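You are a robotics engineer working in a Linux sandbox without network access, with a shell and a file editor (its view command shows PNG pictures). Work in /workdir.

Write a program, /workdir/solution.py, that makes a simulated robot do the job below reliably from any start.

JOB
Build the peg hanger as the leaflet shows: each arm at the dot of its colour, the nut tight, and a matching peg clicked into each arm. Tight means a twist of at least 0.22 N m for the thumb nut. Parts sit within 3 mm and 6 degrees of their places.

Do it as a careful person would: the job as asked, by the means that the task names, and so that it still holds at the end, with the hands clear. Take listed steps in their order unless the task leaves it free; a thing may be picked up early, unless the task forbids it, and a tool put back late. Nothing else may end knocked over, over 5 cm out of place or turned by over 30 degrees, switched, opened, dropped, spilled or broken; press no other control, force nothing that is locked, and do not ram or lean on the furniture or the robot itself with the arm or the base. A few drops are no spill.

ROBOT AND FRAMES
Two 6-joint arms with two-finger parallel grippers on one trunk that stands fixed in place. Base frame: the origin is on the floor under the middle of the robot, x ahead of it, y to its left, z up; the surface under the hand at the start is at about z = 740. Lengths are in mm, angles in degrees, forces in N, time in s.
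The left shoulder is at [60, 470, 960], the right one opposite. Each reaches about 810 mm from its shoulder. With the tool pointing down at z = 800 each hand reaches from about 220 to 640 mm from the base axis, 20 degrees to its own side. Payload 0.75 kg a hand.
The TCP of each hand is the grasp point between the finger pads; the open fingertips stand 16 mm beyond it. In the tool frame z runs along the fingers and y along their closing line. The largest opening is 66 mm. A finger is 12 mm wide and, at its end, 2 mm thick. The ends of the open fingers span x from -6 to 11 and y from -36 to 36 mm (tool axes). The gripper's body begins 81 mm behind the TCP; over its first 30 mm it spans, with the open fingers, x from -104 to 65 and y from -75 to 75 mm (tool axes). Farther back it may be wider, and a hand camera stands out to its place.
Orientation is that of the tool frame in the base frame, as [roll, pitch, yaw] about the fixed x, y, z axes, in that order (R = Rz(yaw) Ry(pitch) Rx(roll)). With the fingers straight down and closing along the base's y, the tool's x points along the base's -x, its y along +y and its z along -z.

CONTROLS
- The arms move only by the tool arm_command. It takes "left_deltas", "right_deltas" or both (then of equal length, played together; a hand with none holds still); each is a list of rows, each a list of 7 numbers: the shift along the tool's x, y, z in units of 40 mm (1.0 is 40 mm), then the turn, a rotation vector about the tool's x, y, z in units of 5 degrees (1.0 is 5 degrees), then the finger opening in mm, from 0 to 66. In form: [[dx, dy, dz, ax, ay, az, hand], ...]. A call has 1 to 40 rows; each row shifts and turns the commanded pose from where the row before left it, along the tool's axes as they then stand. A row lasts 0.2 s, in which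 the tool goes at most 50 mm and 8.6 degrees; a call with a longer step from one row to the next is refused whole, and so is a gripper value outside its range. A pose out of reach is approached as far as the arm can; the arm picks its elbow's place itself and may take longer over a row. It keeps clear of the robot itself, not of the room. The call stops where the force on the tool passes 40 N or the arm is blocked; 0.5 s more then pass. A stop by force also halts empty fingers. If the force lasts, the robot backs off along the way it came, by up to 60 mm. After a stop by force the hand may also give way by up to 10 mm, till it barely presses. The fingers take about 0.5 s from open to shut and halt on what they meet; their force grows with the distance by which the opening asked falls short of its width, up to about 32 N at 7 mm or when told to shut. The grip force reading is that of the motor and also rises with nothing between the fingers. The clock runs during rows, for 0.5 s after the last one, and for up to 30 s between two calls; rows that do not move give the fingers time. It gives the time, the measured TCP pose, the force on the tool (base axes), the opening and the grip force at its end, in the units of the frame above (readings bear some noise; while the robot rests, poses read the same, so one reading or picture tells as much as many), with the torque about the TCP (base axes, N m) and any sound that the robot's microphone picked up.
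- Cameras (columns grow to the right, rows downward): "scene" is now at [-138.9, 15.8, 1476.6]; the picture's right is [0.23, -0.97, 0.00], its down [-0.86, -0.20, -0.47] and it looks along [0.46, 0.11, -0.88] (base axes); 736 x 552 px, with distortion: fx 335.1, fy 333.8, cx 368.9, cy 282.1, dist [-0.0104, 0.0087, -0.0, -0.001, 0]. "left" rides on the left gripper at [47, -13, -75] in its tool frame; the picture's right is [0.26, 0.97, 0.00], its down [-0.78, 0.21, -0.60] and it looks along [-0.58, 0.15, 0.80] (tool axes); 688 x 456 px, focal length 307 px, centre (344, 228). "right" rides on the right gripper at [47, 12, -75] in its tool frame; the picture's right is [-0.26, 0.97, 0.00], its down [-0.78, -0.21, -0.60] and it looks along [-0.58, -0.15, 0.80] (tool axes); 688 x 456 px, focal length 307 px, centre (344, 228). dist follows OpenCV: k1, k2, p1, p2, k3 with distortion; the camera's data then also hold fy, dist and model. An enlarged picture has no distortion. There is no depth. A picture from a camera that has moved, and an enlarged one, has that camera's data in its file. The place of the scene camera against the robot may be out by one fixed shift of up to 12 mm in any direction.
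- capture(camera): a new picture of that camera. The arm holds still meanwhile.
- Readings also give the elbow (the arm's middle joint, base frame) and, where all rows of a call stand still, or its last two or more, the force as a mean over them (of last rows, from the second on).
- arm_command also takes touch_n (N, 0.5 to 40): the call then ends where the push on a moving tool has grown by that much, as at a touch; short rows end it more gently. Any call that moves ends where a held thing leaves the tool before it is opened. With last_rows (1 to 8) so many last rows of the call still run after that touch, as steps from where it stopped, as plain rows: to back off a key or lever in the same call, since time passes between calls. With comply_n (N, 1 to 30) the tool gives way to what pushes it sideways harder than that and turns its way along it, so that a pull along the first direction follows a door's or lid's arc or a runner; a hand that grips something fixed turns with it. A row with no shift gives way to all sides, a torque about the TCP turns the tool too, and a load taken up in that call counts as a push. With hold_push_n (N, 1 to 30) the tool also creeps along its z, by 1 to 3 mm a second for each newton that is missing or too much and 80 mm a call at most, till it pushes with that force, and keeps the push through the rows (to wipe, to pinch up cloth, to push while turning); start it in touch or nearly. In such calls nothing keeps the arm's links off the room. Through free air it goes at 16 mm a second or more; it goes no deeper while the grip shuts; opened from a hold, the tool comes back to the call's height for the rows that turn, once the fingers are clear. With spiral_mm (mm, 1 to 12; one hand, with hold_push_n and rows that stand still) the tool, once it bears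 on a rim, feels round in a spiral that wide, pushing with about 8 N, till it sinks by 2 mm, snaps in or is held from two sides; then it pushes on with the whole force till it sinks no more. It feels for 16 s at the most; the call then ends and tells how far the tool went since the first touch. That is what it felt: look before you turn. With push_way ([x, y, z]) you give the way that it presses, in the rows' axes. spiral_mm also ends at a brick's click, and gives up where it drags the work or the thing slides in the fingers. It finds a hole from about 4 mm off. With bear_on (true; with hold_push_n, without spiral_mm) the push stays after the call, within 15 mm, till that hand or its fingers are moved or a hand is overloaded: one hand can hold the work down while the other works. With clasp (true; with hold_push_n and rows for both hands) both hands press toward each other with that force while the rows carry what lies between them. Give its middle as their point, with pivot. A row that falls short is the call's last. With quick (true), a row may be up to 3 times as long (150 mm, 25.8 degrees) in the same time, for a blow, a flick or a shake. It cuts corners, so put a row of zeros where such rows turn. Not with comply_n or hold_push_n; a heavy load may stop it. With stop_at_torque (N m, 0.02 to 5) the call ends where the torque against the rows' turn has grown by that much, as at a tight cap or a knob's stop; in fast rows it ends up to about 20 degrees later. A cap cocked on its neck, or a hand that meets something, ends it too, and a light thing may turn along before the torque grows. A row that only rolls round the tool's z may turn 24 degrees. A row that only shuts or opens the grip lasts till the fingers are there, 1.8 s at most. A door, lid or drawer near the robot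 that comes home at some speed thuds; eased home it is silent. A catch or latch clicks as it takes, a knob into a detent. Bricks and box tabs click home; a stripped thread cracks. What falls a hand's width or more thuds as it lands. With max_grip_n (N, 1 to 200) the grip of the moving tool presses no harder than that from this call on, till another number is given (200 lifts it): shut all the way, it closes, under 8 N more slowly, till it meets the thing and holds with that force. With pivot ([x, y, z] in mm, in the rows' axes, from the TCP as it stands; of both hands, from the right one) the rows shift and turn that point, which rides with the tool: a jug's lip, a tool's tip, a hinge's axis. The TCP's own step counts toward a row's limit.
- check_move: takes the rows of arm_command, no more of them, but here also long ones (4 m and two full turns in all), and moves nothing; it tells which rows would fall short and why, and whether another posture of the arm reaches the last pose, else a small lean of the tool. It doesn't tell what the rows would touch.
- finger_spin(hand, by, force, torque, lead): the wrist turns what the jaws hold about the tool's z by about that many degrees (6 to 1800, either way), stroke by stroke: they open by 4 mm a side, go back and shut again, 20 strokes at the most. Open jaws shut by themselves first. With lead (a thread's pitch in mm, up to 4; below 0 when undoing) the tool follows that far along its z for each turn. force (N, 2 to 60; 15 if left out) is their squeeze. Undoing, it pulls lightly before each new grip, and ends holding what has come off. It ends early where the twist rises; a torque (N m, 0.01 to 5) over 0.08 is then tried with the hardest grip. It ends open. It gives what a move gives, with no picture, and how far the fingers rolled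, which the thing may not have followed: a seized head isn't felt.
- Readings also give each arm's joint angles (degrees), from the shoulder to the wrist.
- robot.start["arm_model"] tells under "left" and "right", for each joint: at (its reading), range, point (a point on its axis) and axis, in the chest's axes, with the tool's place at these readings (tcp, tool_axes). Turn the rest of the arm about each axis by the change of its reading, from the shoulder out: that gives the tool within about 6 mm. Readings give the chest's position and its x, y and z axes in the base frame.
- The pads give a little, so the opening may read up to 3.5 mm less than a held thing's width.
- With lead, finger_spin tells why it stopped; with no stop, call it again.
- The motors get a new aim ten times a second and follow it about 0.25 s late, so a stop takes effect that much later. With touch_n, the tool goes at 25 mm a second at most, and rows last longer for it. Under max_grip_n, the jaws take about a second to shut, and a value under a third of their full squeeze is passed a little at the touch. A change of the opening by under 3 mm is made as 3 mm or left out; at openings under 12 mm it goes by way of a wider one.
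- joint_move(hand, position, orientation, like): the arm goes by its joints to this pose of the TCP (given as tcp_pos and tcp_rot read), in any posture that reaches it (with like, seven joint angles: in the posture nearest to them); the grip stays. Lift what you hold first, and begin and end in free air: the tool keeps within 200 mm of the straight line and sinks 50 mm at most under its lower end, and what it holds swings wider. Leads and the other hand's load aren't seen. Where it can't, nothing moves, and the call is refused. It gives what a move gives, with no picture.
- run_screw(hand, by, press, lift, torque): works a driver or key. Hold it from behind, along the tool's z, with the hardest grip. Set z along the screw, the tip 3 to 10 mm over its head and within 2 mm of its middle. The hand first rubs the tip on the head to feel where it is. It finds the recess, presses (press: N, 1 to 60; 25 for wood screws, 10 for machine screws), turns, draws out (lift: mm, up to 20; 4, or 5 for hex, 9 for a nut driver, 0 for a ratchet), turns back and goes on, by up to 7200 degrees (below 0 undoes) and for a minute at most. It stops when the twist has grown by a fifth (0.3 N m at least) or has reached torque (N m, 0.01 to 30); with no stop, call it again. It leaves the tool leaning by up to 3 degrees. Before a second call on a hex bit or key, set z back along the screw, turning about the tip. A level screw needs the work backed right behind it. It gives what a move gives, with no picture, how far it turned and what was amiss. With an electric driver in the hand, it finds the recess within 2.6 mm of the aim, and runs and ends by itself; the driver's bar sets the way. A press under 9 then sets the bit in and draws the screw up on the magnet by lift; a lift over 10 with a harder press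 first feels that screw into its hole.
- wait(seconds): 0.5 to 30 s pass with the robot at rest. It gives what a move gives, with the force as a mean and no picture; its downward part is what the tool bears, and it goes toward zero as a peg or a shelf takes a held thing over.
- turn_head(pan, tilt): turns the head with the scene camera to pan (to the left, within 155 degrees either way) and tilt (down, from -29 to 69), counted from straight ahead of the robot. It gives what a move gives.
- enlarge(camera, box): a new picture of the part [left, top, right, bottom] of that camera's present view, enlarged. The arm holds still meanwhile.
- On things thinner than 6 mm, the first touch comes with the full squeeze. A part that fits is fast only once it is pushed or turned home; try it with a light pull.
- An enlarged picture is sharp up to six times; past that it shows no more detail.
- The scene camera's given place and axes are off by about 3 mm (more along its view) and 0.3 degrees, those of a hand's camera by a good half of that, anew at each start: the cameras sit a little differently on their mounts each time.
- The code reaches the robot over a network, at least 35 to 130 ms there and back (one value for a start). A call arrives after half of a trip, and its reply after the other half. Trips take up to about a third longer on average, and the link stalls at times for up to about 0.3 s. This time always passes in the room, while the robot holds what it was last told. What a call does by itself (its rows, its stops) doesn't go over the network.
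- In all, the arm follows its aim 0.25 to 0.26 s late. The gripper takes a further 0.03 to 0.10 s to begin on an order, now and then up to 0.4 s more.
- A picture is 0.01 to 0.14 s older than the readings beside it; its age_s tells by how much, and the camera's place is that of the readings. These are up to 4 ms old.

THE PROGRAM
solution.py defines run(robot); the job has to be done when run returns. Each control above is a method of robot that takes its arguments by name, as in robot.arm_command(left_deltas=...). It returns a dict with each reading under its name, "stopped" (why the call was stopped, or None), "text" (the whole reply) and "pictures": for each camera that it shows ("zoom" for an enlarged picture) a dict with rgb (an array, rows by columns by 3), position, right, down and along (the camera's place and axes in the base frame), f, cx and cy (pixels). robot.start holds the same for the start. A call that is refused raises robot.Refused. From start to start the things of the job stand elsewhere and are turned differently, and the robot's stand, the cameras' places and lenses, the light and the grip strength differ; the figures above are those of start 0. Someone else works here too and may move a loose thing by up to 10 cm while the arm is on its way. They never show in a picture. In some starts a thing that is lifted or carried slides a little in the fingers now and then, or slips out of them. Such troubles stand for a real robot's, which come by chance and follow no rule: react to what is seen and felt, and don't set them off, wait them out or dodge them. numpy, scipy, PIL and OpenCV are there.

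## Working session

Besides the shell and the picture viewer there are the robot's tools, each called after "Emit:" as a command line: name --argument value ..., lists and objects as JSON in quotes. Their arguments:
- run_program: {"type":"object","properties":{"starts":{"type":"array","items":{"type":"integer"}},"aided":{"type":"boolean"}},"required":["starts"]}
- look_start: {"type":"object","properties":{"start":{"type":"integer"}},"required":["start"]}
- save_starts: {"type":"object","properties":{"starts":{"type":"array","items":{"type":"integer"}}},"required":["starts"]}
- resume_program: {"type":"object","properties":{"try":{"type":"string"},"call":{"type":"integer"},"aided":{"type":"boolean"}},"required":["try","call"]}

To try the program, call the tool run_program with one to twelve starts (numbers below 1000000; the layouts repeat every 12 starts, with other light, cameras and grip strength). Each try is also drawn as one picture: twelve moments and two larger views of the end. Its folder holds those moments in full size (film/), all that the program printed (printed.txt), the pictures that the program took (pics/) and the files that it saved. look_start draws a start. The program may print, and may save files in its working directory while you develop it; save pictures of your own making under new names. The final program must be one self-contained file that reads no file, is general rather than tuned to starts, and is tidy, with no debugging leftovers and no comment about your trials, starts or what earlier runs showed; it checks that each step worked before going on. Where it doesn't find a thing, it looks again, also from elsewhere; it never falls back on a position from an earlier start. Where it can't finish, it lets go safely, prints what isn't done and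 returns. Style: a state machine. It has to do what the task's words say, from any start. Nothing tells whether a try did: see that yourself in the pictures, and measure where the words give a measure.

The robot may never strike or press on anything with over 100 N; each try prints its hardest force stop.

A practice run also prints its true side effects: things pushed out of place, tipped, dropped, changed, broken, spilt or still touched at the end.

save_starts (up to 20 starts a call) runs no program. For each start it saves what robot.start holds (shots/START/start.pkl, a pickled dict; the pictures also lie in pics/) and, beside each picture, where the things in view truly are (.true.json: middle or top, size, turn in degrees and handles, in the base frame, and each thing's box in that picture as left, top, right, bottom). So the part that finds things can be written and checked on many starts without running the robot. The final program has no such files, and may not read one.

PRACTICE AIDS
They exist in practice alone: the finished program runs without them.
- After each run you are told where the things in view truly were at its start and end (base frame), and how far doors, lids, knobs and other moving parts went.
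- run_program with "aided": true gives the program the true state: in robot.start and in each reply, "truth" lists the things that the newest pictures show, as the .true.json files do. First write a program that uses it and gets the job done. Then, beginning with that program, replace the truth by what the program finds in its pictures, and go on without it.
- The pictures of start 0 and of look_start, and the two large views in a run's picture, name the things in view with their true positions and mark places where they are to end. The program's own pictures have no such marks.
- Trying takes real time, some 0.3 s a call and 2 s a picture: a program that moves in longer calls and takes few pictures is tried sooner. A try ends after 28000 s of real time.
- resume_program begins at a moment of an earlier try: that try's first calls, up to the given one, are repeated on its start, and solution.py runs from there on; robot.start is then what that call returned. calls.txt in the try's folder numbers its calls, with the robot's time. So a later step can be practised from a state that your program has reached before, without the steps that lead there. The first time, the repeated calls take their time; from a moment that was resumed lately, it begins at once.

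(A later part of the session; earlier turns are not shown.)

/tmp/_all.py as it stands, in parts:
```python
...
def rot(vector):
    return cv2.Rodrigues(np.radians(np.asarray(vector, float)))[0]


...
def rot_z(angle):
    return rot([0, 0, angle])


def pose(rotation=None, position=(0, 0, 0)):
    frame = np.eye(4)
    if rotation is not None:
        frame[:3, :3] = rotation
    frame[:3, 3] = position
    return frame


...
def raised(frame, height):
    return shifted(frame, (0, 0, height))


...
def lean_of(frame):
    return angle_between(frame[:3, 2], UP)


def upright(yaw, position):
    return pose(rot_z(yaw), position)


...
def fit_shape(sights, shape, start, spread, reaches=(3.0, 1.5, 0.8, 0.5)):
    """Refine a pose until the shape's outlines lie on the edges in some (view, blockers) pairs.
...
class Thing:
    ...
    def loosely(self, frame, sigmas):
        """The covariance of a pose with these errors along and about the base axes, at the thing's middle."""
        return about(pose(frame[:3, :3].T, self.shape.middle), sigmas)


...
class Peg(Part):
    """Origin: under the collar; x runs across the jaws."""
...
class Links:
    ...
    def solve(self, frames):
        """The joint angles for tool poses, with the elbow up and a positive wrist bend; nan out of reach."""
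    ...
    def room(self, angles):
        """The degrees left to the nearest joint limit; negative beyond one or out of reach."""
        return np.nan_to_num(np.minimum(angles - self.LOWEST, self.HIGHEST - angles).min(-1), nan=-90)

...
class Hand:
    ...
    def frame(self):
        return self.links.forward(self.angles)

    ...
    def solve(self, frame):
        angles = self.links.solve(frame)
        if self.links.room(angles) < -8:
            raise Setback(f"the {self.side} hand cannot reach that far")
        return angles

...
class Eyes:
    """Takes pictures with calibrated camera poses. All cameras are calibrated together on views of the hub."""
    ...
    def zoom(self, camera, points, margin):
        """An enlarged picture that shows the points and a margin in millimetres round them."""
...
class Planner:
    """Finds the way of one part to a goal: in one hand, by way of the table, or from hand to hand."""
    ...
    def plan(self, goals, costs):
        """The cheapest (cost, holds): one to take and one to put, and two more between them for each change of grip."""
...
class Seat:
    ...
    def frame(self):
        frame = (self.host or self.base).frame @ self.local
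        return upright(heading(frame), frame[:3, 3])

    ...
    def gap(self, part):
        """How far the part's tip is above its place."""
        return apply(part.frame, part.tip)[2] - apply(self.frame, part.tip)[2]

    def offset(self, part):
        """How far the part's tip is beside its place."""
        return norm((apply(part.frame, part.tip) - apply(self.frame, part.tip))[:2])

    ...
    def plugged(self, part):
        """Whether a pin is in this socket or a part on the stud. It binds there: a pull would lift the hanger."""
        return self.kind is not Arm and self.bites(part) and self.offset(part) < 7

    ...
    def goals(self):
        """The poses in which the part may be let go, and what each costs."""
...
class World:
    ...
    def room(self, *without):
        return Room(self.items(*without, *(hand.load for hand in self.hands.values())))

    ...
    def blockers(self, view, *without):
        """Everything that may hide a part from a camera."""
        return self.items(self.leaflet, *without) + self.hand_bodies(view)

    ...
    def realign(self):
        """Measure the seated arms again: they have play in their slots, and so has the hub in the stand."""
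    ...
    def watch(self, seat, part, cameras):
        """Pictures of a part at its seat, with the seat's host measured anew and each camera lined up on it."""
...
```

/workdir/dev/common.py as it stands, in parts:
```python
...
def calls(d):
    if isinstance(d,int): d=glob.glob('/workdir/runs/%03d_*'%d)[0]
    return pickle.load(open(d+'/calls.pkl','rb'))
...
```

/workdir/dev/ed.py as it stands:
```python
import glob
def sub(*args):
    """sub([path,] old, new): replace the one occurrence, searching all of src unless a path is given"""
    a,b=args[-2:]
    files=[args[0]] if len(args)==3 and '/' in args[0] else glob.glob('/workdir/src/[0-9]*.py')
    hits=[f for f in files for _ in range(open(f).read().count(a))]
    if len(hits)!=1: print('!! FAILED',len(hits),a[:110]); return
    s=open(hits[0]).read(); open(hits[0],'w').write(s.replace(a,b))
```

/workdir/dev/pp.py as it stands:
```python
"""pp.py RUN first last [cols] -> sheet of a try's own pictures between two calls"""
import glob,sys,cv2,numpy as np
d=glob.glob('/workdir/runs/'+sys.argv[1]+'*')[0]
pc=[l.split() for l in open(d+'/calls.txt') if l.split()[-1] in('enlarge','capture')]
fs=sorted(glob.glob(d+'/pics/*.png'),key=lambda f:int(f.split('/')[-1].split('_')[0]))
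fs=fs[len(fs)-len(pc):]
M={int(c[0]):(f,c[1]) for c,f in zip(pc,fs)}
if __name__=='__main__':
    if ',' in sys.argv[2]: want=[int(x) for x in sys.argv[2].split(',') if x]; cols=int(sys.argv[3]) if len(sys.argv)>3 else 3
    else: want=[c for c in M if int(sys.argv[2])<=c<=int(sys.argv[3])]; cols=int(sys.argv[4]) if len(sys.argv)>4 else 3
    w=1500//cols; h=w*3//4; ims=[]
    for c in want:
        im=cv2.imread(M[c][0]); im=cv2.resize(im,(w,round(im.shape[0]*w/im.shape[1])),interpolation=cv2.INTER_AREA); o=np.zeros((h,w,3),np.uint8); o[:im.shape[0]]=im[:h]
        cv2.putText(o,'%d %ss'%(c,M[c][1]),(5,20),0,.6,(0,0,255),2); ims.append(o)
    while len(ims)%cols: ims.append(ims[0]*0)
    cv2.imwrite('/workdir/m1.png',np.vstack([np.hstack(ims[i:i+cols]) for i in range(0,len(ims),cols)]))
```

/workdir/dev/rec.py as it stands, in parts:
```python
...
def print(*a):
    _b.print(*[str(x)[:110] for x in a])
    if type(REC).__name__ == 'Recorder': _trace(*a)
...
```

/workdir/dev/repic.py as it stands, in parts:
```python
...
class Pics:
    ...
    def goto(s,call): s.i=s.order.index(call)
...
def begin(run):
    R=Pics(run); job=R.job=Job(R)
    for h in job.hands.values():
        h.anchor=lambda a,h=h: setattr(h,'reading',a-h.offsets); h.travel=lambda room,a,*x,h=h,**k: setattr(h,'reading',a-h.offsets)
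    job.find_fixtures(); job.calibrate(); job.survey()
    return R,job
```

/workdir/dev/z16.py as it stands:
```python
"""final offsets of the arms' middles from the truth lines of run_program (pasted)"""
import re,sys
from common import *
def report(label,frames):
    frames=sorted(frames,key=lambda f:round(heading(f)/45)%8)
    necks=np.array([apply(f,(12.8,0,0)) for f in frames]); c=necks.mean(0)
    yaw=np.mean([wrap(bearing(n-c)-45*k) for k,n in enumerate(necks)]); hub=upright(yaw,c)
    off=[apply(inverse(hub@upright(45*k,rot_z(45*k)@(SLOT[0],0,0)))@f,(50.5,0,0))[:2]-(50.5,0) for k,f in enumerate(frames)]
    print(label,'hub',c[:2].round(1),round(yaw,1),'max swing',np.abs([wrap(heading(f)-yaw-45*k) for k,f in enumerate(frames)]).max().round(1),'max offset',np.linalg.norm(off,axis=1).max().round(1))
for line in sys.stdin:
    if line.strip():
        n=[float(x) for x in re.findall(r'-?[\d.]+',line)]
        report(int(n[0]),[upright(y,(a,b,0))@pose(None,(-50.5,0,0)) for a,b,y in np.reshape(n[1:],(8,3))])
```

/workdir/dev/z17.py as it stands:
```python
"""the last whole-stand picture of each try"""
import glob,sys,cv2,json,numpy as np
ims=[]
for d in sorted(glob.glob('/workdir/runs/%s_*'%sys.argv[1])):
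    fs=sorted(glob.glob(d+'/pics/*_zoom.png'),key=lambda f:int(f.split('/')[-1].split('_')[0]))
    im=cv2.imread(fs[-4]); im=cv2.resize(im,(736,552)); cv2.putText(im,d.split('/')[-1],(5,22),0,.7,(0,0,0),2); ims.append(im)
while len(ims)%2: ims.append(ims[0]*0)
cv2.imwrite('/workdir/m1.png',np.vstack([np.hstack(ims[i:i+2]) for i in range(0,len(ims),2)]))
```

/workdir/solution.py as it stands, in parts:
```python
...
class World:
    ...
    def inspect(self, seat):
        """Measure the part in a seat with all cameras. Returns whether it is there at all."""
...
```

View /workdir/m1.png

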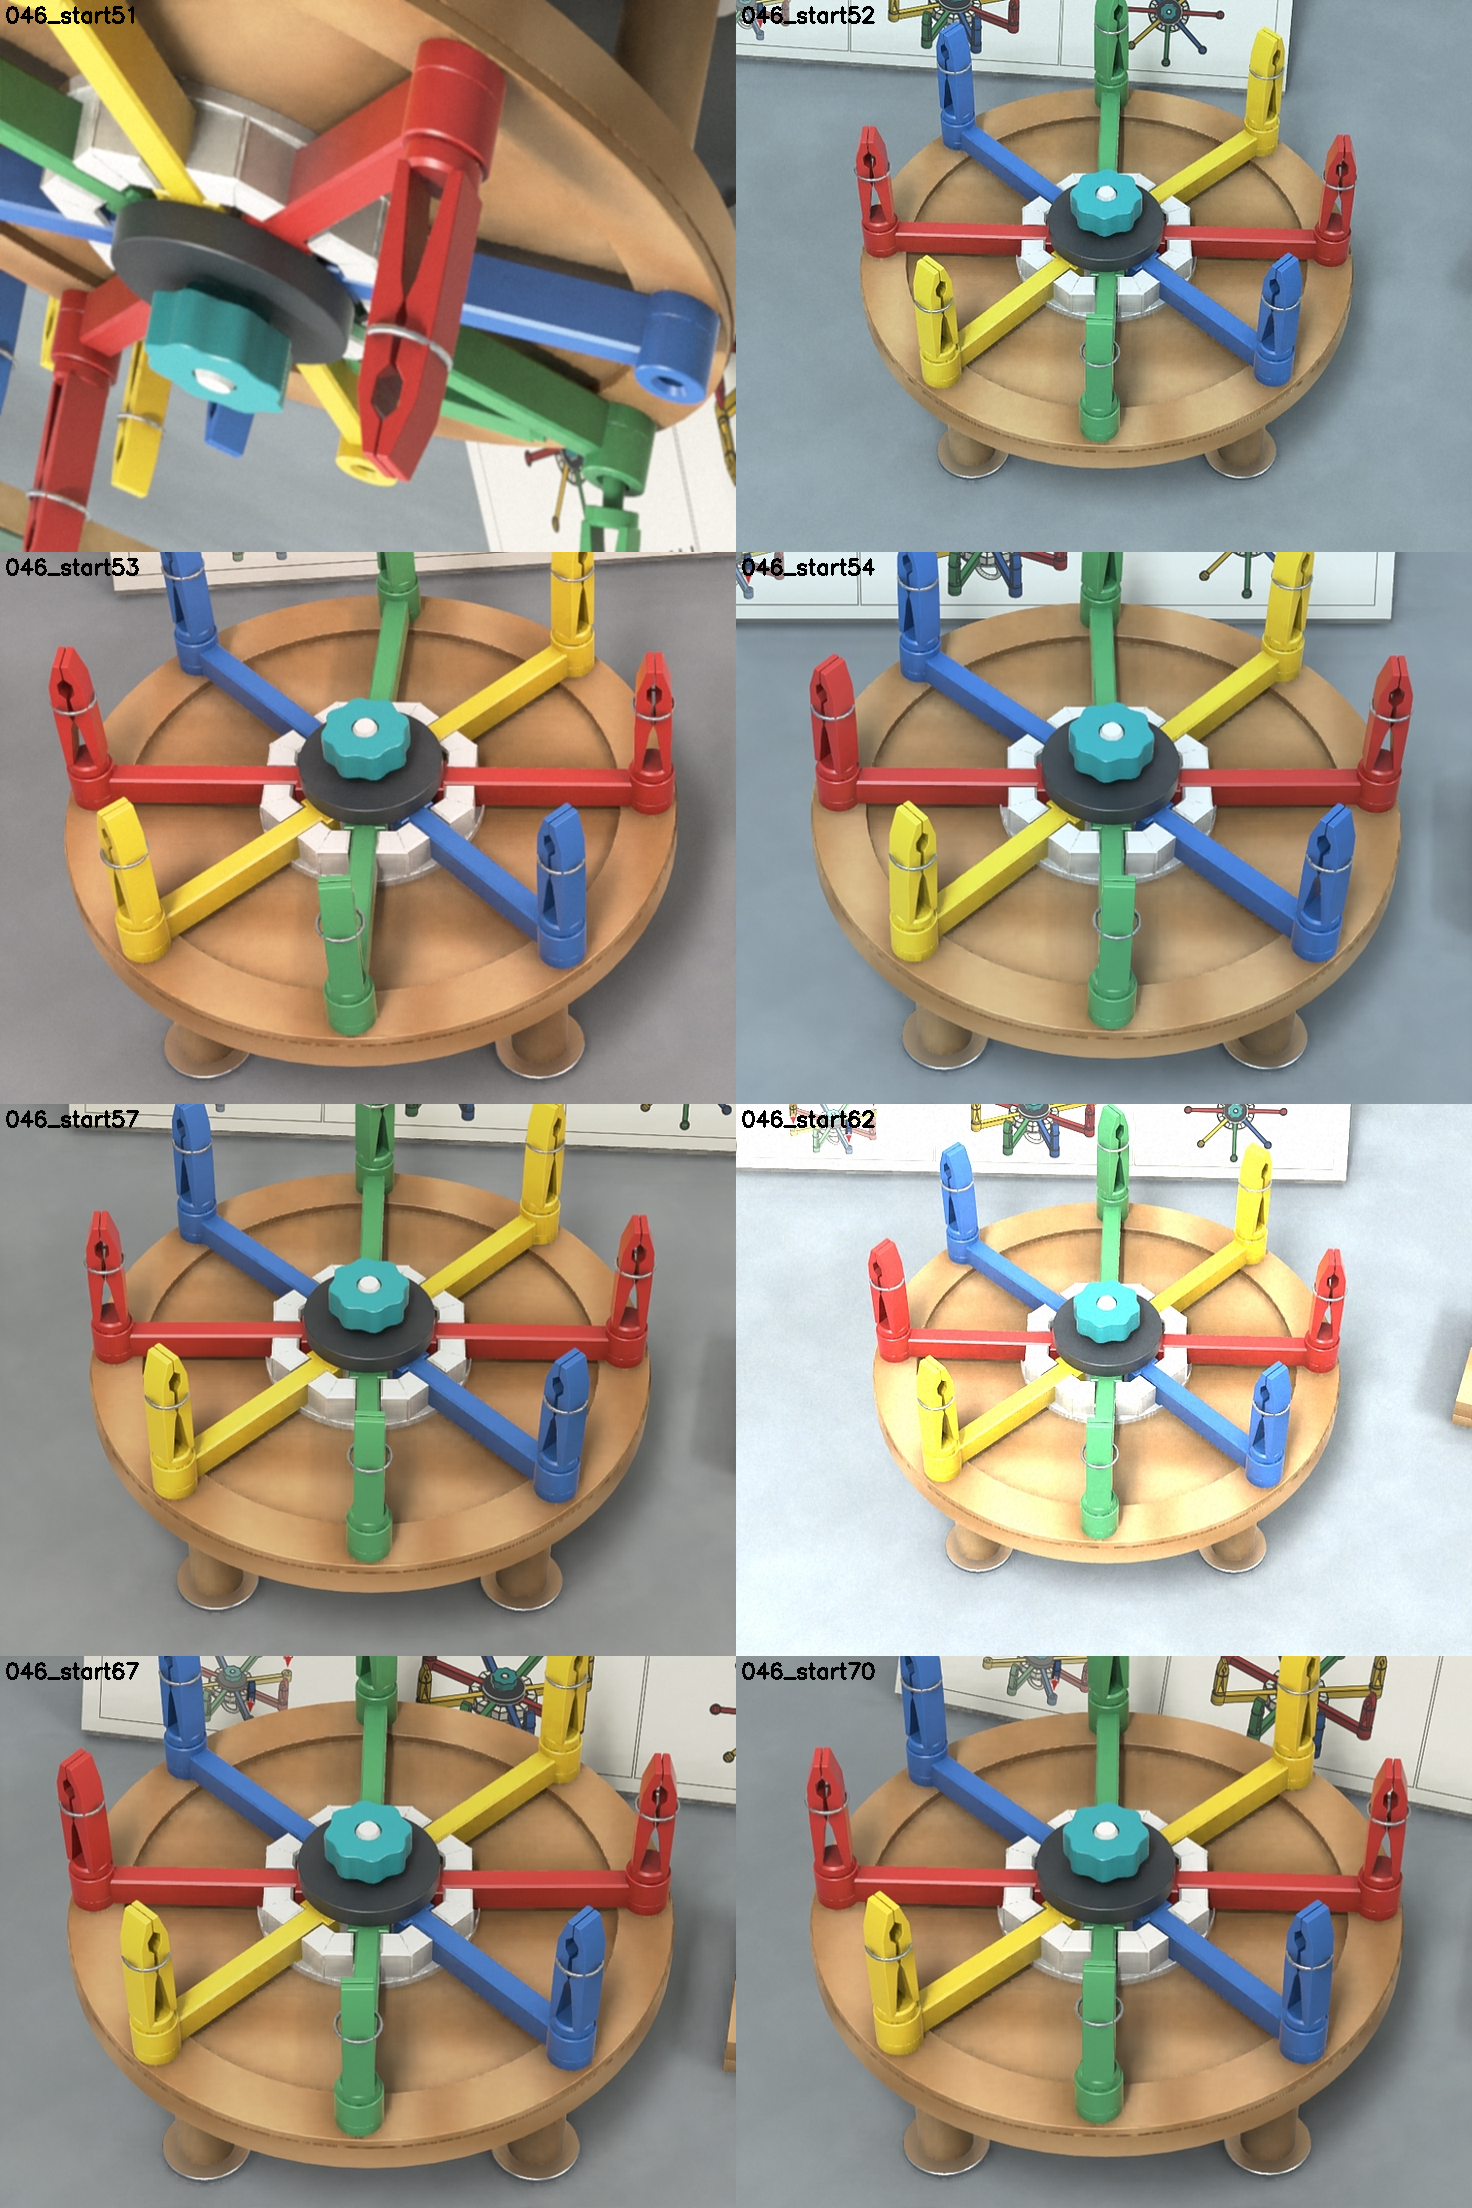

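View /workdir/runs/046_start51/film.png

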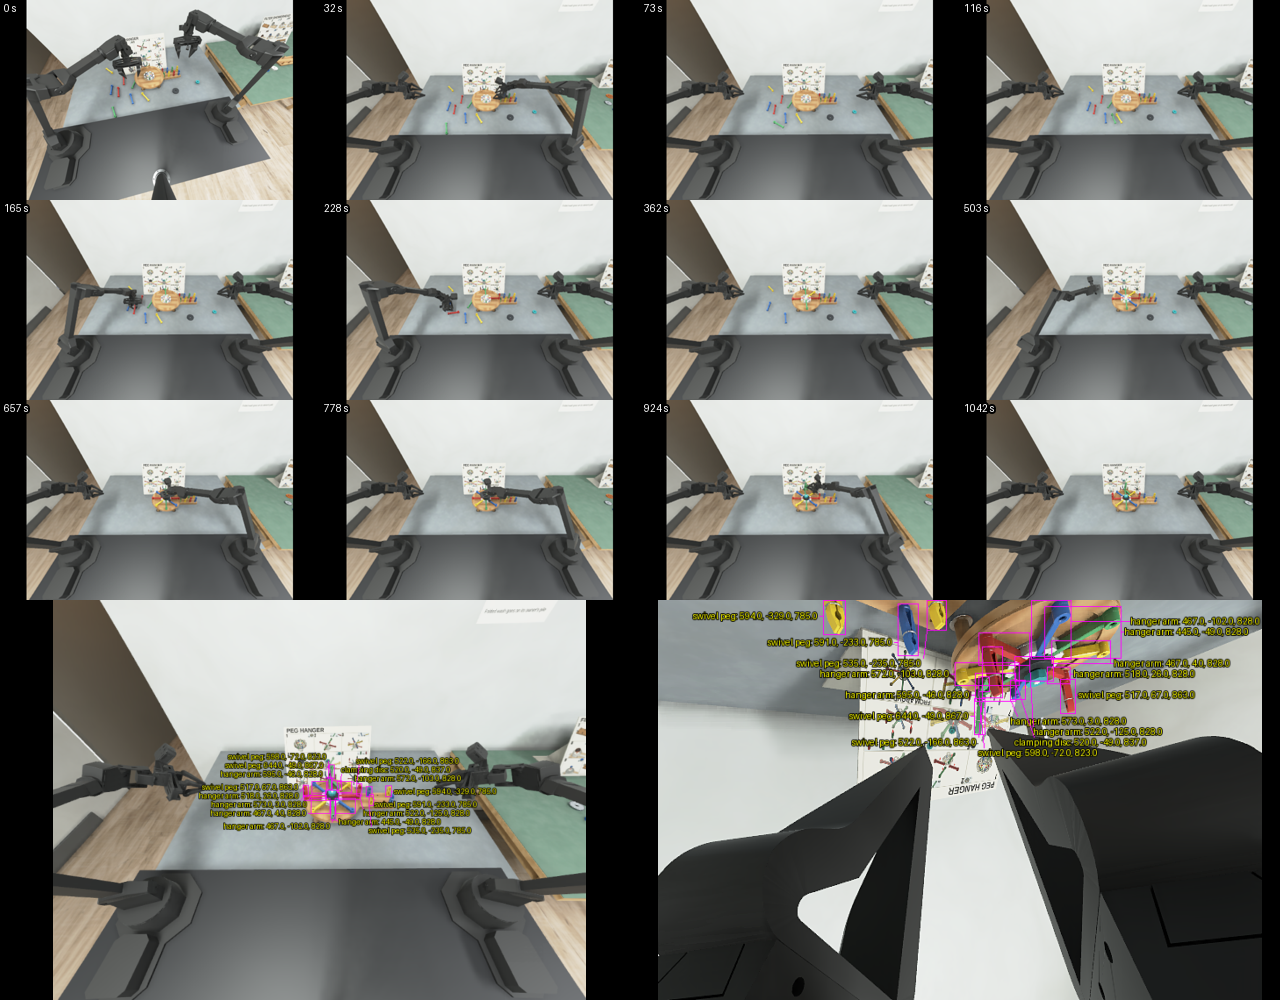

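```bash
cd /workdir/dev && python3 z16.py <<'EOF'
71 572 -74 -89 517 52 136 645 1 0 518 -54 -134 569 75 90 624 -51 -44 496 -2 -178 622 56 47
49 520 75 90 467 53 135 595 0 -1 573 54 45 520 -74 -91 573 -53 -46 445 0 -180 467 -52 -136
67 521 75 88 468 55 134 595 -1 -1 574 53 45 520 -74 -90 572 -53 -46 445 2 178 466 -51 -136
52 522 75 88 467 52 137 595 -1 -2 468 -52 -135 519 -75 -92 572 -54 -47 446 1 178 575 52 44
53 519 25 -91 468 154 133 594 98 -3 466 48 -136 520 174 89 572 46 -45 445 100 -180 573 153 45
54 520 24 89 572 -104 -45 445 -50 178 466 -103 -135 519 -126 -90 467 1 135 595 -51 0 572 2 46
57 570 -74 -91 623 -52 -45 645 -1 -2 517 -51 -136 571 75 90 518 54 134 495 1 -180 623 54 45
62 518 -76 -92 468 54 133 595 -2 -2 467 -53 -136 522 74 88 573 -54 -45 445 2 178 573 53 46
70 569 -75 -92 623 -54 -47 646 0 -1 516 -52 -137 573 74 88 519 54 133 496 2 179 624 52 45
EOF
python3 - <<'EOF'
L=[l.split() for l in open('/workdir/runs/046_start51/calls.txt')]
print(' '.join('%s:%s'%(l[0],l[3][0]) + ('@'+l[1] if l[3][0]=='j' else '') for l in L if 490<int(l[0])<761))
EOF
```

```text
71 hub [570.3   0.5] 1.5 max swing 1.5 max offset 1.5
49 hub [520.2   0.5] 0.5 max swing 1.5 max offset 1.2
67 hub [520.    0.6] -0.8 max swing 1.2 max offset 1.1
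52 hub [520.7   0. ] -0.4 max swing 2.4 max offset 1.7
53 hub [519.6  99.8] -0.4 max swing 2.6 max offset 1.4
54 hub [519.5 -51.1] -0.3 max swing 1.7 max offset 1.2
57 hub [570.3   0.8] -0.2 max swing 1.8 max offset 1.5
62 hub [520.1  -0.5] -0.7 max swing 1.7 max offset 1.6
70 hub [570.9   0. ] -0.7 max swing 1.3 max offset 1.5
491:a 492:a 493:a 494:a 495:a 496:a 497:j@710.8 498:a 499:a 500:a 501:a 502:a 503:a 504:a 505:a 506:a 507:a 508:a 509:a 510:a 511:j@762.4 512:a 513:a 514:a 515:a 516:a 517:a 518:a 519:a 520:a 521:a 522:a 523:a 524:a 525:j@814.1 526:a 527:a 528:a 529:a 530:a 531:a 532:a 533:a 534:a 535:a 536:a 537:j@839.3 538:e 539:e 540:e 541:e 542:a 543:e 544:a 545:a 546:a 547:a 548:a 549:a 550:a 551:a 552:e 553:e 554:e 555:a 556:a 557:e 558:e 559:e 560:a 561:a 562:a 563:a 564:a 565:a 566:a 567:e 568:e 569:e 570:a 571:j@881.1 572:e 573:e 574:e 575:a 576:a 577:e 578:e 579:e 580:a 581:a 582:a 583:a 584:a 585:a 586:a 587:a 588:e 589:e 590:e 591:a 592:e 593:e 594:e 595:a 596:e 597:e 598:e 599:a 600:a 601:j@901.0 602:e 603:e 604:e 605:e 606:e 607:e 608:e 609:e 610:a 611:e 612:a 613:a 614:a 615:a 616:a 617:e 618:e 619:e 620:a 621:a 622:e 623:e 624:e 625:a 626:a 627:a 628:a 629:a 630:e 631:e 632:e 633:a 634:e 635:e 636:e 637:a 638:a 639:a 640:a 641:a 642:j@932.8 643:e 644:e 645:e 646:e 647:e 648:e 649:e 650:e 651:a 652:e 653:a 654:a 655:a 656:a 657:a 658:a 659:a 660:a 661:e 662:e 663:e 664:a 665:a 666:e 667:e 668:e 669:a 670:a 671:a 672:a 673:a 674:a 675:a 676:a 677:a 678:a 679:a 680:e 681:e 682:e 683:a 684:e 685:e 686:e 687:a 688:a 689:a 690:a 691:j@971.8 692:e 693:e 694:e 695:e 696:a 697:e 698:a 699:a 700:a 701:a 702:a 703:a 704:e 705:e 706:e 707:a 708:a 709:e 710:e 711:e 712:a 713:a 714:a 715:a 716:a 717:a 718:a 719:a 720:a 721:a 722:a 723:a 724:e 725:e 726:e 727:a 728:e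 729:e 730:e 731:a 732:a 733:a 734:a 735:a 736:j@1011.4 737:e 738:e 739:e 740:e 741:a 742:c 743:a 744:c 745:a 746:c 747:a 748:c 749:a 750:a 751:c 752:a 753:c 754:a 755:c 756:a 757:c 758:a 759:e 760:e
```

Emit:
save_starts --starts '[51]'

```text
shots/51: start.pkl, pics/000_scene.true.json, pics/000_right.true.json, pics/000_left.true.json
```

```bash
cd /workdir/dev && python3 pp.py 046_start51 552,553,554,557,558,559,567,568,569,572,573,574,577,578,579,588,589,590,592,593,594,596,597,598,602,603,604,605,630,631,632,634,635,636,643,644 6
```

```text
(no output)
```

View /workdir/m1.png

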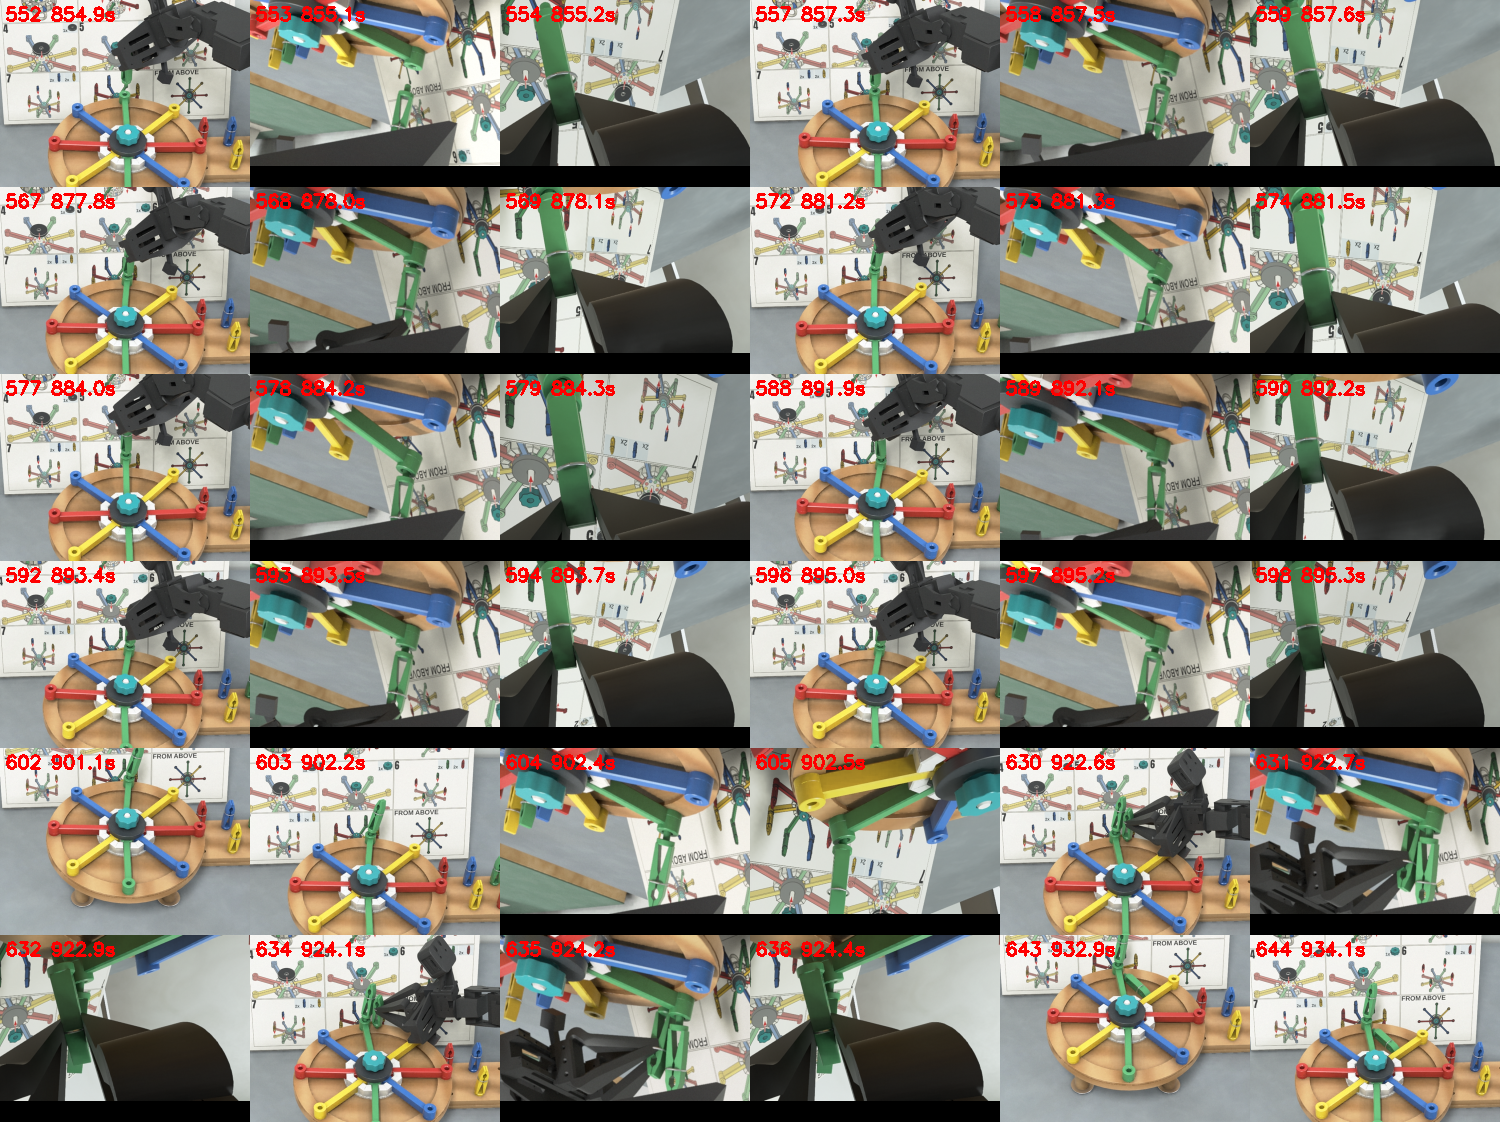

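```bash
cd /workdir/dev && cat > z32.py <<'EOF'
from repic import *
import time
np.set_printoptions(precision=1, suppress=True, linewidth=170)
R,job=begin('046_start51'); W=job.world
for s in W.seats:
    if s.kind is not Peg: s.part=s.kind(s.colour,s.frame); s.done=True
W.loose=[p for p in W.loose if isinstance(p,Peg)]
for h in job.hands.values(): h.reading=h.parking-h.offsets
R.goto(538); W.realign()
seat=next(s for s in W.seats if s.kind is Peg)
def scan(label,seat,sights,part,yaw):
    home=upright(yaw,seat.frame[:3,3]); out=[]
    for st in [home]+[raised(home,g) for g in (5,4.5,9)]:
        out.append(fit_shape(sights,part.shape,st,part.loosely(st,(1.5,1.5,4,3,3,4))).share)
    res=[]; t=time.time()
    for az in range(0,360,45):
        st=raised(home,6)@pose(None,part.tip)@pose(rot(12*rot_z(az)[:,0]))@pose(None,-part.tip)
        f=fit_shape(sights,part.shape,st,part.loosely(st,(1.5,1.5,4,3,3,4))); res.append(f)
    b=max(res,key=lambda f:f.share); part.frame=b.frame
    print(label,'plain',np.array(out)*100,'leaning',np.array([f.share for f in res])*100,'n',b.count,'lean',round(lean_of(b.frame),1),'gap',round(seat.gap(part),1),'off',round(seat.offset(part),1),'mid',part.middle,'plugged',seat.plugged(part),'t',round(time.time()-t,1))
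for c in (602,643):
    part=seat.part=Peg('green',upright(-128,seat.frame[:3,3]))
    R.goto(c); W.realign(); sights=W.watch(seat,part,Eyes.CAMERAS)
    scan(c,seat,sights,part,-128)
    cost,holds=Planner(job.hands,W.room(part),part).plan(*seat.goals())
    print('   plan',cost,[(h.hand.side,h.grip.point,h.hand.links.solve(h.tool)) for h in holds or []])
    for other in [s for s in W.seats if s.kind is Peg and s is not seat and s.frame[0,3]>560]:
        p=Peg(other.colour,other.frame); scan('   empty '+other.name,other,[(v,W.blockers(v,p)) for v,_ in sights],p,-128)
seat.part=None
for c in (538,):
    p=Peg('green',seat.frame); R.goto(c); v=job.eyes.zoom('scene',p.corners,0); scan('empty far, head only',seat,[(v,W.blockers(v,p))],p,-128)
EOF
timeout 200 python3 z32.py
```

```text
602 plain [24.7 32.  28.  31.4] leaning [31.1 11.8 22.2 67.2 65.1 28.7  8.6 15.2] n 210 lean 17.8 gap 6.0 off 0.3 mid [644.4 -67.9 867.3] plugged True t 0.5
   plan 5.161885706384669 [('right', array([-0.8,  0. , 32. ]), array([ 26.5,  51.8,  60.9,  68.6,  29.4, -63. ])), ('right', array([-0.8,  0. , 32. ]), array([ 41. ,  51. ,  59.5, -48.5,  26.1,  60.2]))]
   empty yellow peg plain [3.6 1.7 1.4 0. ] leaning [2.2 2.6 3.6 2.2 1.3 0.  0.  0. ] n 12 lean 21.4 gap 9.3 off 2.6 mid [ 600.1 -142.1  870. ] plugged False t 0.4
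   empty blue peg plain [0. 0. 0. 0.] leaning [1.8 0.  0.  0.  0.  0.  0.  0. ] n 6 lean 9.8 gap -0.9 off 2.0 mid [599.6  34.5 861.6] plugged True t 0.2
643 plain [32.6 34.  34.  34.7] leaning [10.1  4.8 24.1 28.5  7.7 33.4 34.9 18.2] n 105 lean 26.0 gap 9.2 off 11.7 mid [642.2 -52.1 868.8] plugged False t 0.5
   plan 5.85523985895819 [('right', array([-0.8,  0. , 32. ]), array([ 29.6,  53. ,  55.6,  49.5,  27.5, -43.4])), ('right', array([-0.8,  0. , 32. ]), array([  25.5,   55. ,   67.1,  109.9,   37.9, -124.8]))]
   empty yellow peg plain [5.  1.7 1.7 1.6] leaning [1.3 1.9 3.5 3.5 1.  1.5 0.  1.4] n 12 lean 18.5 gap 10.2 off 2.8 mid [ 599.7 -141.1  871.5] plugged False t 0.4
   empty blue peg plain [0. 0. 0. 0.] leaning [1.7 0.  0.  0.  0.  0.  0.  0. ] n 6 lean 9.9 gap 0.8 off 1.7 mid [599.8  35.  863.4] plugged True t 0.2
empty far, head only plain [12.9 14.7 13.4 13.9] leaning [13.8 14.   0.   0.   0.  13.2 13.9  0. ] n 15 lean 11.9 gap 7.2 off 2.5 mid [631.5 -56.1 869.5] plugged False t 0.1
```

```bash
cd /workdir/dev && cat > z33.py <<'EOF'
from ed import sub
sub('''        """Measure the part in a seat with all cameras. Returns whether it is there at all."""
''', '''        """Measure the part in a seat with all cameras. Returns whether it is there at all, if only leaning in it."""
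''')
sub('''for start in (part.frame, *starts[2:], home) for yaw in (0, 15, 30)]
''', '''for start in (part.frame, *starts[2:], home) for yaw in (0, 15, 30)]
        if seat.kind is Peg:
            leans = [rot(14 * rot_z(azimuth)[:, 0]) for azimuth in range(0, 360, 30)]
            starts += [raised(home, 6) @ pose(lean, part.tip - lean @ part.tip) for lean in leans]
''')
EOF
python3 z33.py && cat > z34.py <<'EOF'
from repic import *
np.set_printoptions(precision=1, suppress=True, linewidth=170)
R,job=begin('046_start51'); W=job.world
for s in W.seats:
    if s.kind is not Peg: s.part=s.kind(s.colour,s.frame); s.done=True
W.loose=[p for p in W.loose if isinstance(p,Peg)]
for h in job.hands.values(): h.reading=h.parking-h.offsets
R.goto(538); W.realign()
P=[s for s in W.seats if s.kind is Peg]
left,right=sorted([s for s in P if s.colour=='red'],key=lambda s:-s.frame[1,3])
for c,seat,yaw in ((602,P[0],-128),(692,right,-89),(737,left,-129)):
    part=seat.part=Peg(seat.colour,upright(yaw,seat.frame[:3,3]))
    R.goto(c); W.realign(); there=W.inspect(seat)
    print(c,seat.name,'there',there,'home',seat.holds(part),'plugged',seat.plugged(part),round(lean_of(part.frame),1),round(seat.gap(part),1),round(seat.offset(part),1))
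EOF
timeout 100 python3 z34.py; cd .. && cat src/[0-9]*.py > solution.py && awk 'length>120' solution.py && python3 -m py_compile solution.py && cp -r src src_v10 && diff runs/046_start70/solution.py solution.py
```

```text
602 green peg there True home False plugged True 17.8 5.9 0.3
692 red peg there True home True plugged True 0.2 -0.4 0.2
737 red peg there True home True plugged True 0.5 -0.3 0.0
1824c1824
<         """Measure the part in a seat with all cameras. Returns whether it is there at all."""
---
>         """Measure the part in a seat with all cameras. Returns whether it is there at all, if only leaning in it."""
1830a1831,1833
>         if seat.kind is Peg:
>             leans = [rot(14 * rot_z(azimuth)[:, 0]) for azimuth in range(0, 360, 30)]
>             starts += [raised(home, 6) @ pose(lean, part.tip - lean @ part.tip) for lean in leans]
```

Emit:
run_program --starts '[63,68,72,83]'

```text
start 63: the program ran to its end; ended at 1097 s after 891 calls; force stops 0; side effects: none; picture: runs/048_start63/film.png
truly, at the start (base frame, mm): hanger arm middle [583.0, 184.0, 749.0], turned -2.0 degrees; hanger arm middle [361.0, 14.0, 749.0], turned 28.0 degrees; hanger arm middle [269.0, 269.0, 749.0], turned -166.0 degrees; hanger arm middle [495.0, 293.0, 749.0], turned -5.0 degrees; hanger arm middle [459.0, 234.0, 749.0], turned 1.0 degrees; hanger arm middle [742.0, 320.0, 749.0], turned -141.0 degrees; hanger arm middle [522.0, 95.0, 749.0], turned -24.0 degrees; hanger arm middle [366.0, 128.0, 749.0], turned 8.0 degrees; clamping disc middle [371.0, -255.0, 744.0], turned 102.0 degrees; swivel peg middle [536.0, -281.0, 785.0], turned -89.0 degrees; swivel peg middle [593.0, -328.0, 785.0], turned -89.0 degrees; swivel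 peg middle [535.0, -185.0, 785.0], turned -89.0 degrees; swivel peg middle [591.0, -232.0, 785.0], turned -89.0 degrees; swivel peg middle [590.0, -184.0, 785.0], turned -89.0 degrees; swivel peg middle [535.0, -233.0, 785.0], turned -89.0 degrees; swivel peg middle [592.0, -280.0, 785.0], turned -89.0 degrees
truly, at the end (base frame, mm): hanger arm middle [520.0, 25.0, 828.0], turned 88.0 degrees; hanger arm middle [571.0, -104.0, 828.0], turned -47.0 degrees; hanger arm middle [594.0, -51.0, 828.0], turned -2.0 degrees; hanger arm middle [574.0, 1.0, 828.0], turned 43.0 degrees; hanger arm middle [518.0, -126.0, 828.0], turned -91.0 degrees; hanger arm middle [467.0, 3.0, 828.0], turned 135.0 degrees; hanger arm middle [445.0, -49.0, 828.0], turned 178.0 degrees; hanger arm middle [467.0, -103.0, 828.0], turned -135.0 degrees; clamping disc middle [520.0, -51.0, 837.0], turned -169.0 degrees; swivel peg middle [521.0, 65.0, 863.0], turned -128.0 degrees; swivel peg middle [437.0, 33.0, 863.0], turned -47.0 degrees; swivel peg middle [635.0, -53.0, 863.0], turned -141.0 degrees; swivel peg middle [438.0, -132.0, 863.0], turned -136.0 degrees; swivel peg middle [518.0, -167.0, 863.0], turned -92.0 degrees; swivel peg middle [599.0, -134.0, 863.0], turned -46.0 degrees; swivel peg middle [404.0, -47.0, 863.0], turned -7.0 degrees
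Setback: the green peg is not where it was
Setback: the green peg is not where it was
The peg hanger is built.

start 68: the program ran to its end; ended at 1045 s after 874 calls; force stops 0; side effects: none; picture: runs/048_start68/film.png
truly, at the start (base frame, mm): hanger arm middle [623.0, 267.0, 749.0], turned 18.0 degrees; hanger arm middle [517.0, 197.0, 749.0], turned -8.0 degrees; hanger arm middle [559.0, 397.0, 749.0], turned -14.0 degrees; hanger arm middle [639.0, 344.0, 749.0], turned 0.0 degrees; hanger arm middle [376.0, 259.0, 749.0], turned -11.0 degrees; hanger arm middle [779.0, 431.0, 749.0], turned 169.0 degrees; hanger arm middle [717.0, 275.0, 749.0], turned 93.0 degrees; hanger arm middle [484.0, 325.0, 749.0], turned -2.0 degrees; clamping disc middle [386.0, -56.0, 744.0], turned 113.0 degrees; swivel peg middle [547.0, -271.0, 785.0], turned -119.0 degrees; swivel peg middle [573.0, -340.0, 785.0], turned -119.0 degrees; swivel peg middle [593.0, -187.0, 785.0], turned -119.0 degrees; swivel peg middle [619.0, -256.0, 785.0], turned -119.0 degrees; swivel peg middle [642.0, -214.0, 785.0], turned -119.0 degrees; swivel peg middle [570.0, -229.0, 785.0], turned -119.0 degrees; swivel peg middle [596.0, -298.0, 785.0], turned -119.0 degrees
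truly, at the end (base frame, mm): hanger arm middle [570.0, -25.0, 828.0], turned -91.0 degrees; hanger arm middle [623.0, -2.0, 828.0], turned -45.0 degrees; hanger arm middle [645.0, 49.0, 828.0], turned -3.0 degrees; hanger arm middle [518.0, -3.0, 828.0], turned -135.0 degrees; hanger arm middle [571.0, 125.0, 828.0], turned 89.0 degrees; hanger arm middle [517.0, 104.0, 828.0], turned 135.0 degrees; hanger arm middle [495.0, 50.0, 828.0], turned 180.0 degrees; hanger arm middle [624.0, 103.0, 828.0], turned 44.0 degrees; clamping disc middle [570.0, 49.0, 837.0], turned 48.0 degrees; swivel peg middle [571.0, 166.0, 863.0], turned 88.0 degrees; swivel peg middle [488.0, 133.0, 863.0], turned -48.0 degrees; swivel peg middle [686.0, 47.0, 863.0], turned 42.0 degrees; swivel peg middle [653.0, 132.0, 863.0], turned 40.0 degrees; swivel peg middle [569.0, -66.0, 863.0], turned -92.0 degrees; swivel peg middle [652.0, -32.0, 863.0], turned -43.0 degrees; swivel peg middle [454.0, 51.0, 863.0], turned 3.0 degrees
The peg hanger is built.

start 72: the program ran to its end; ended at 1197 s after 917 calls; force stops 0; side effects: none; picture: runs/048_start72/film.png
truly, at the start (base frame, mm): hanger arm middle [618.0, 296.0, 749.0], turned 5.0 degrees; hanger arm middle [444.0, 181.0, 749.0], turned 179.0 degrees; hanger arm middle [438.0, 443.0, 749.0], turned 150.0 degrees; hanger arm middle [603.0, 351.0, 749.0], turned -8.0 degrees; hanger arm middle [482.0, 236.0, 749.0], turned 18.0 degrees; hanger arm middle [600.0, 480.0, 749.0], turned 94.0 degrees; hanger arm middle [655.0, 192.0, 749.0], turned -72.0 degrees; hanger arm middle [460.0, 314.0, 749.0], turned -4.0 degrees; clamping disc middle [316.0, -251.0, 744.0], turned -135.0 degrees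; swivel peg middle [579.0, -193.0, 785.0], turned -82.0 degrees; swivel peg middle [641.0, -233.0, 785.0], turned -82.0 degrees; swivel peg middle [566.0, -98.0, 785.0], turned -82.0 degrees; swivel peg middle [628.0, -138.0, 785.0], turned -82.0 degrees; swivel peg middle [622.0, -91.0, 785.0], turned -82.0 degrees; swivel peg middle [573.0, -146.0, 785.0], turned -82.0 degrees; swivel peg middle [635.0, -186.0, 785.0], turned -82.0 degrees
truly, at the end (base frame, mm): hanger arm middle [520.0, -25.0, 828.0], turned -91.0 degrees; hanger arm middle [466.0, 102.0, 828.0], turned 136.0 degrees; hanger arm middle [445.0, 50.0, 828.0], turned -180.0 degrees; hanger arm middle [468.0, -4.0, 828.0], turned -133.0 degrees; hanger arm middle [519.0, 125.0, 828.0], turned 91.0 degrees; hanger arm middle [573.0, -2.0, 828.0], turned -45.0 degrees; hanger arm middle [595.0, 52.0, 828.0], turned 0.0 degrees; hanger arm middle [572.0, 105.0, 828.0], turned 45.0 degrees; clamping disc middle [520.0, 51.0, 837.0], turned -51.0 degrees; swivel peg middle [518.0, 166.0, 863.0], turned 87.0 degrees; swivel peg middle [436.0, 131.0, 863.0], turned -45.0 degrees; swivel peg middle [636.0, 52.0, 863.0], turned -54.0 degrees; swivel peg middle [601.0, 134.0, 863.0], turned 16.0 degrees; swivel peg middle [520.0, -66.0, 863.0], turned -92.0 degrees; swivel peg middle [602.0, -31.0, 863.0], turned -43.0 degrees; swivel peg middle [404.0, 50.0, 863.0], turned 2.0 degrees
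The peg hanger is built.

start 83: the program ran to its end; ended at 1111 s after 877 calls; force stops 0; side effects: none; picture: runs/048_start83/film.png
truly, at the start (base frame, mm): hanger arm middle [602.0, 273.0, 749.0], turned -118.0 degrees; hanger arm middle [399.0, 115.0, 749.0], turned -179.0 degrees; hanger arm middle [409.0, 417.0, 749.0], turned -169.0 degrees; hanger arm middle [674.0, 272.0, 749.0], turned -105.0 degrees; hanger arm middle [461.0, 311.0, 749.0], turned -23.0 degrees; hanger arm middle [632.0, 434.0, 749.0], turned -22.0 degrees; hanger arm middle [649.0, 162.0, 749.0], turned 36.0 degrees; hanger arm middle [449.0, 216.0, 749.0], turned 118.0 degrees; clamping disc middle [379.0, -182.0, 744.0], turned 129.0 degrees; swivel peg middle [570.0, -276.0, 785.0], turned -118.0 degrees; swivel peg middle [597.0, -345.0, 785.0], turned -118.0 degrees; swivel peg middle [615.0, -191.0, 785.0], turned -118.0 degrees; swivel peg middle [642.0, -260.0, 785.0], turned -118.0 degrees; swivel peg middle [664.0, -217.0, 785.0], turned -118.0 degrees; swivel peg middle [592.0, -234.0, 785.0], turned -118.0 degrees; swivel peg middle [620.0, -302.0, 785.0], turned -118.0 degrees
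truly, at the end (base frame, mm): hanger arm middle [571.0, 75.0, 828.0], turned 89.0 degrees; hanger arm middle [518.0, 55.0, 828.0], turned 134.0 degrees; hanger arm middle [645.0, -1.0, 828.0], turned -2.0 degrees; hanger arm middle [517.0, -51.0, 828.0], turned -136.0 degrees; hanger arm middle [570.0, -74.0, 828.0], turned -92.0 degrees; hanger arm middle [623.0, -53.0, 828.0], turned -45.0 degrees; hanger arm middle [495.0, 1.0, 828.0], turned 180.0 degrees; hanger arm middle [623.0, 54.0, 828.0], turned 45.0 degrees; clamping disc middle [571.0, 0.0, 837.0], turned 10.0 degrees; swivel peg middle [569.0, -115.0, 863.0], turned -92.0 degrees; swivel peg middle [490.0, 84.0, 863.0], turned -46.0 degrees; swivel peg middle [686.0, -2.0, 863.0], turned -131.0 degrees; swivel peg middle [488.0, -80.0, 863.0], turned -136.0 degrees; swivel peg middle [572.0, 116.0, 863.0], turned -93.0 degrees; swivel peg middle [653.0, -82.0, 863.0], turned -41.0 degrees; swivel peg middle [454.0, 1.0, 864.0], turned 1.0 degrees
Setback: the green arm is not where it was
Setback: the blue arm is not where it was
Setback: the blue peg is not where it was
The peg hanger is built.
```

```bash
cd /workdir && cmp solution.py runs/048_start83/solution.py && echo same-file && python3 dev/z17.py 048 && cd dev && python3 z16.py <<'EOF'
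63 520 25 88 571 -104 -47 594 -51 -2 574 1 43 518 -126 -91 467 3 135 445 -49 178 467 -103 -135
68 570 -25 -91 623 -2 -45 645 49 -3 518 -3 -135 571 125 89 517 104 135 495 50 180 624 103 44
72 520 -25 -91 466 102 136 445 50 -180 468 -4 -133 519 125 91 573 -2 -45 595 52 0 572 105 45
83 571 75 89 518 55 134 645 -1 -2 517 -51 -136 570 -74 -92 623 -53 -45 495 1 180 623 54 45
EOF
python3 - <<'EOF'
import glob,cv2,numpy as np
d='/workdir/runs/048_start83'
fs=sorted(glob.glob(d+'/pics/*_zoom.png'),key=lambda f:int(f.split('/')[-1].split('_')[0]))
ims=[cv2.resize(cv2.imread(f),(736,552)) for f in fs[-4:]]
cv2.imwrite('/workdir/m2.png',np.vstack([np.hstack(ims[:2]),np.hstack(ims[2:])]))
EOF
grep -n -i -E "open\(|pickle|truth|TODO|debug|trial" /workdir/solution.py; grep -E "^(import|from) " /workdir/solution.py
```

```text
same-file
63 hub [519.4 -50.3] -0.2 max swing 1.8 max offset 2.1
68 hub [570.3  50.4] 0.4 max swing 3.4 max offset 1.9
72 hub [519.9  50.5] 1.3 max swing 2.3 max offset 1.6
83 hub [570.3   0.8] -0.2 max swing 1.8 max offset 1.5
import copy
import itertools
import cv2
import numpy as np
from scipy.spatial import ConvexHull
from scipy.spatial.transform import Rotation
```

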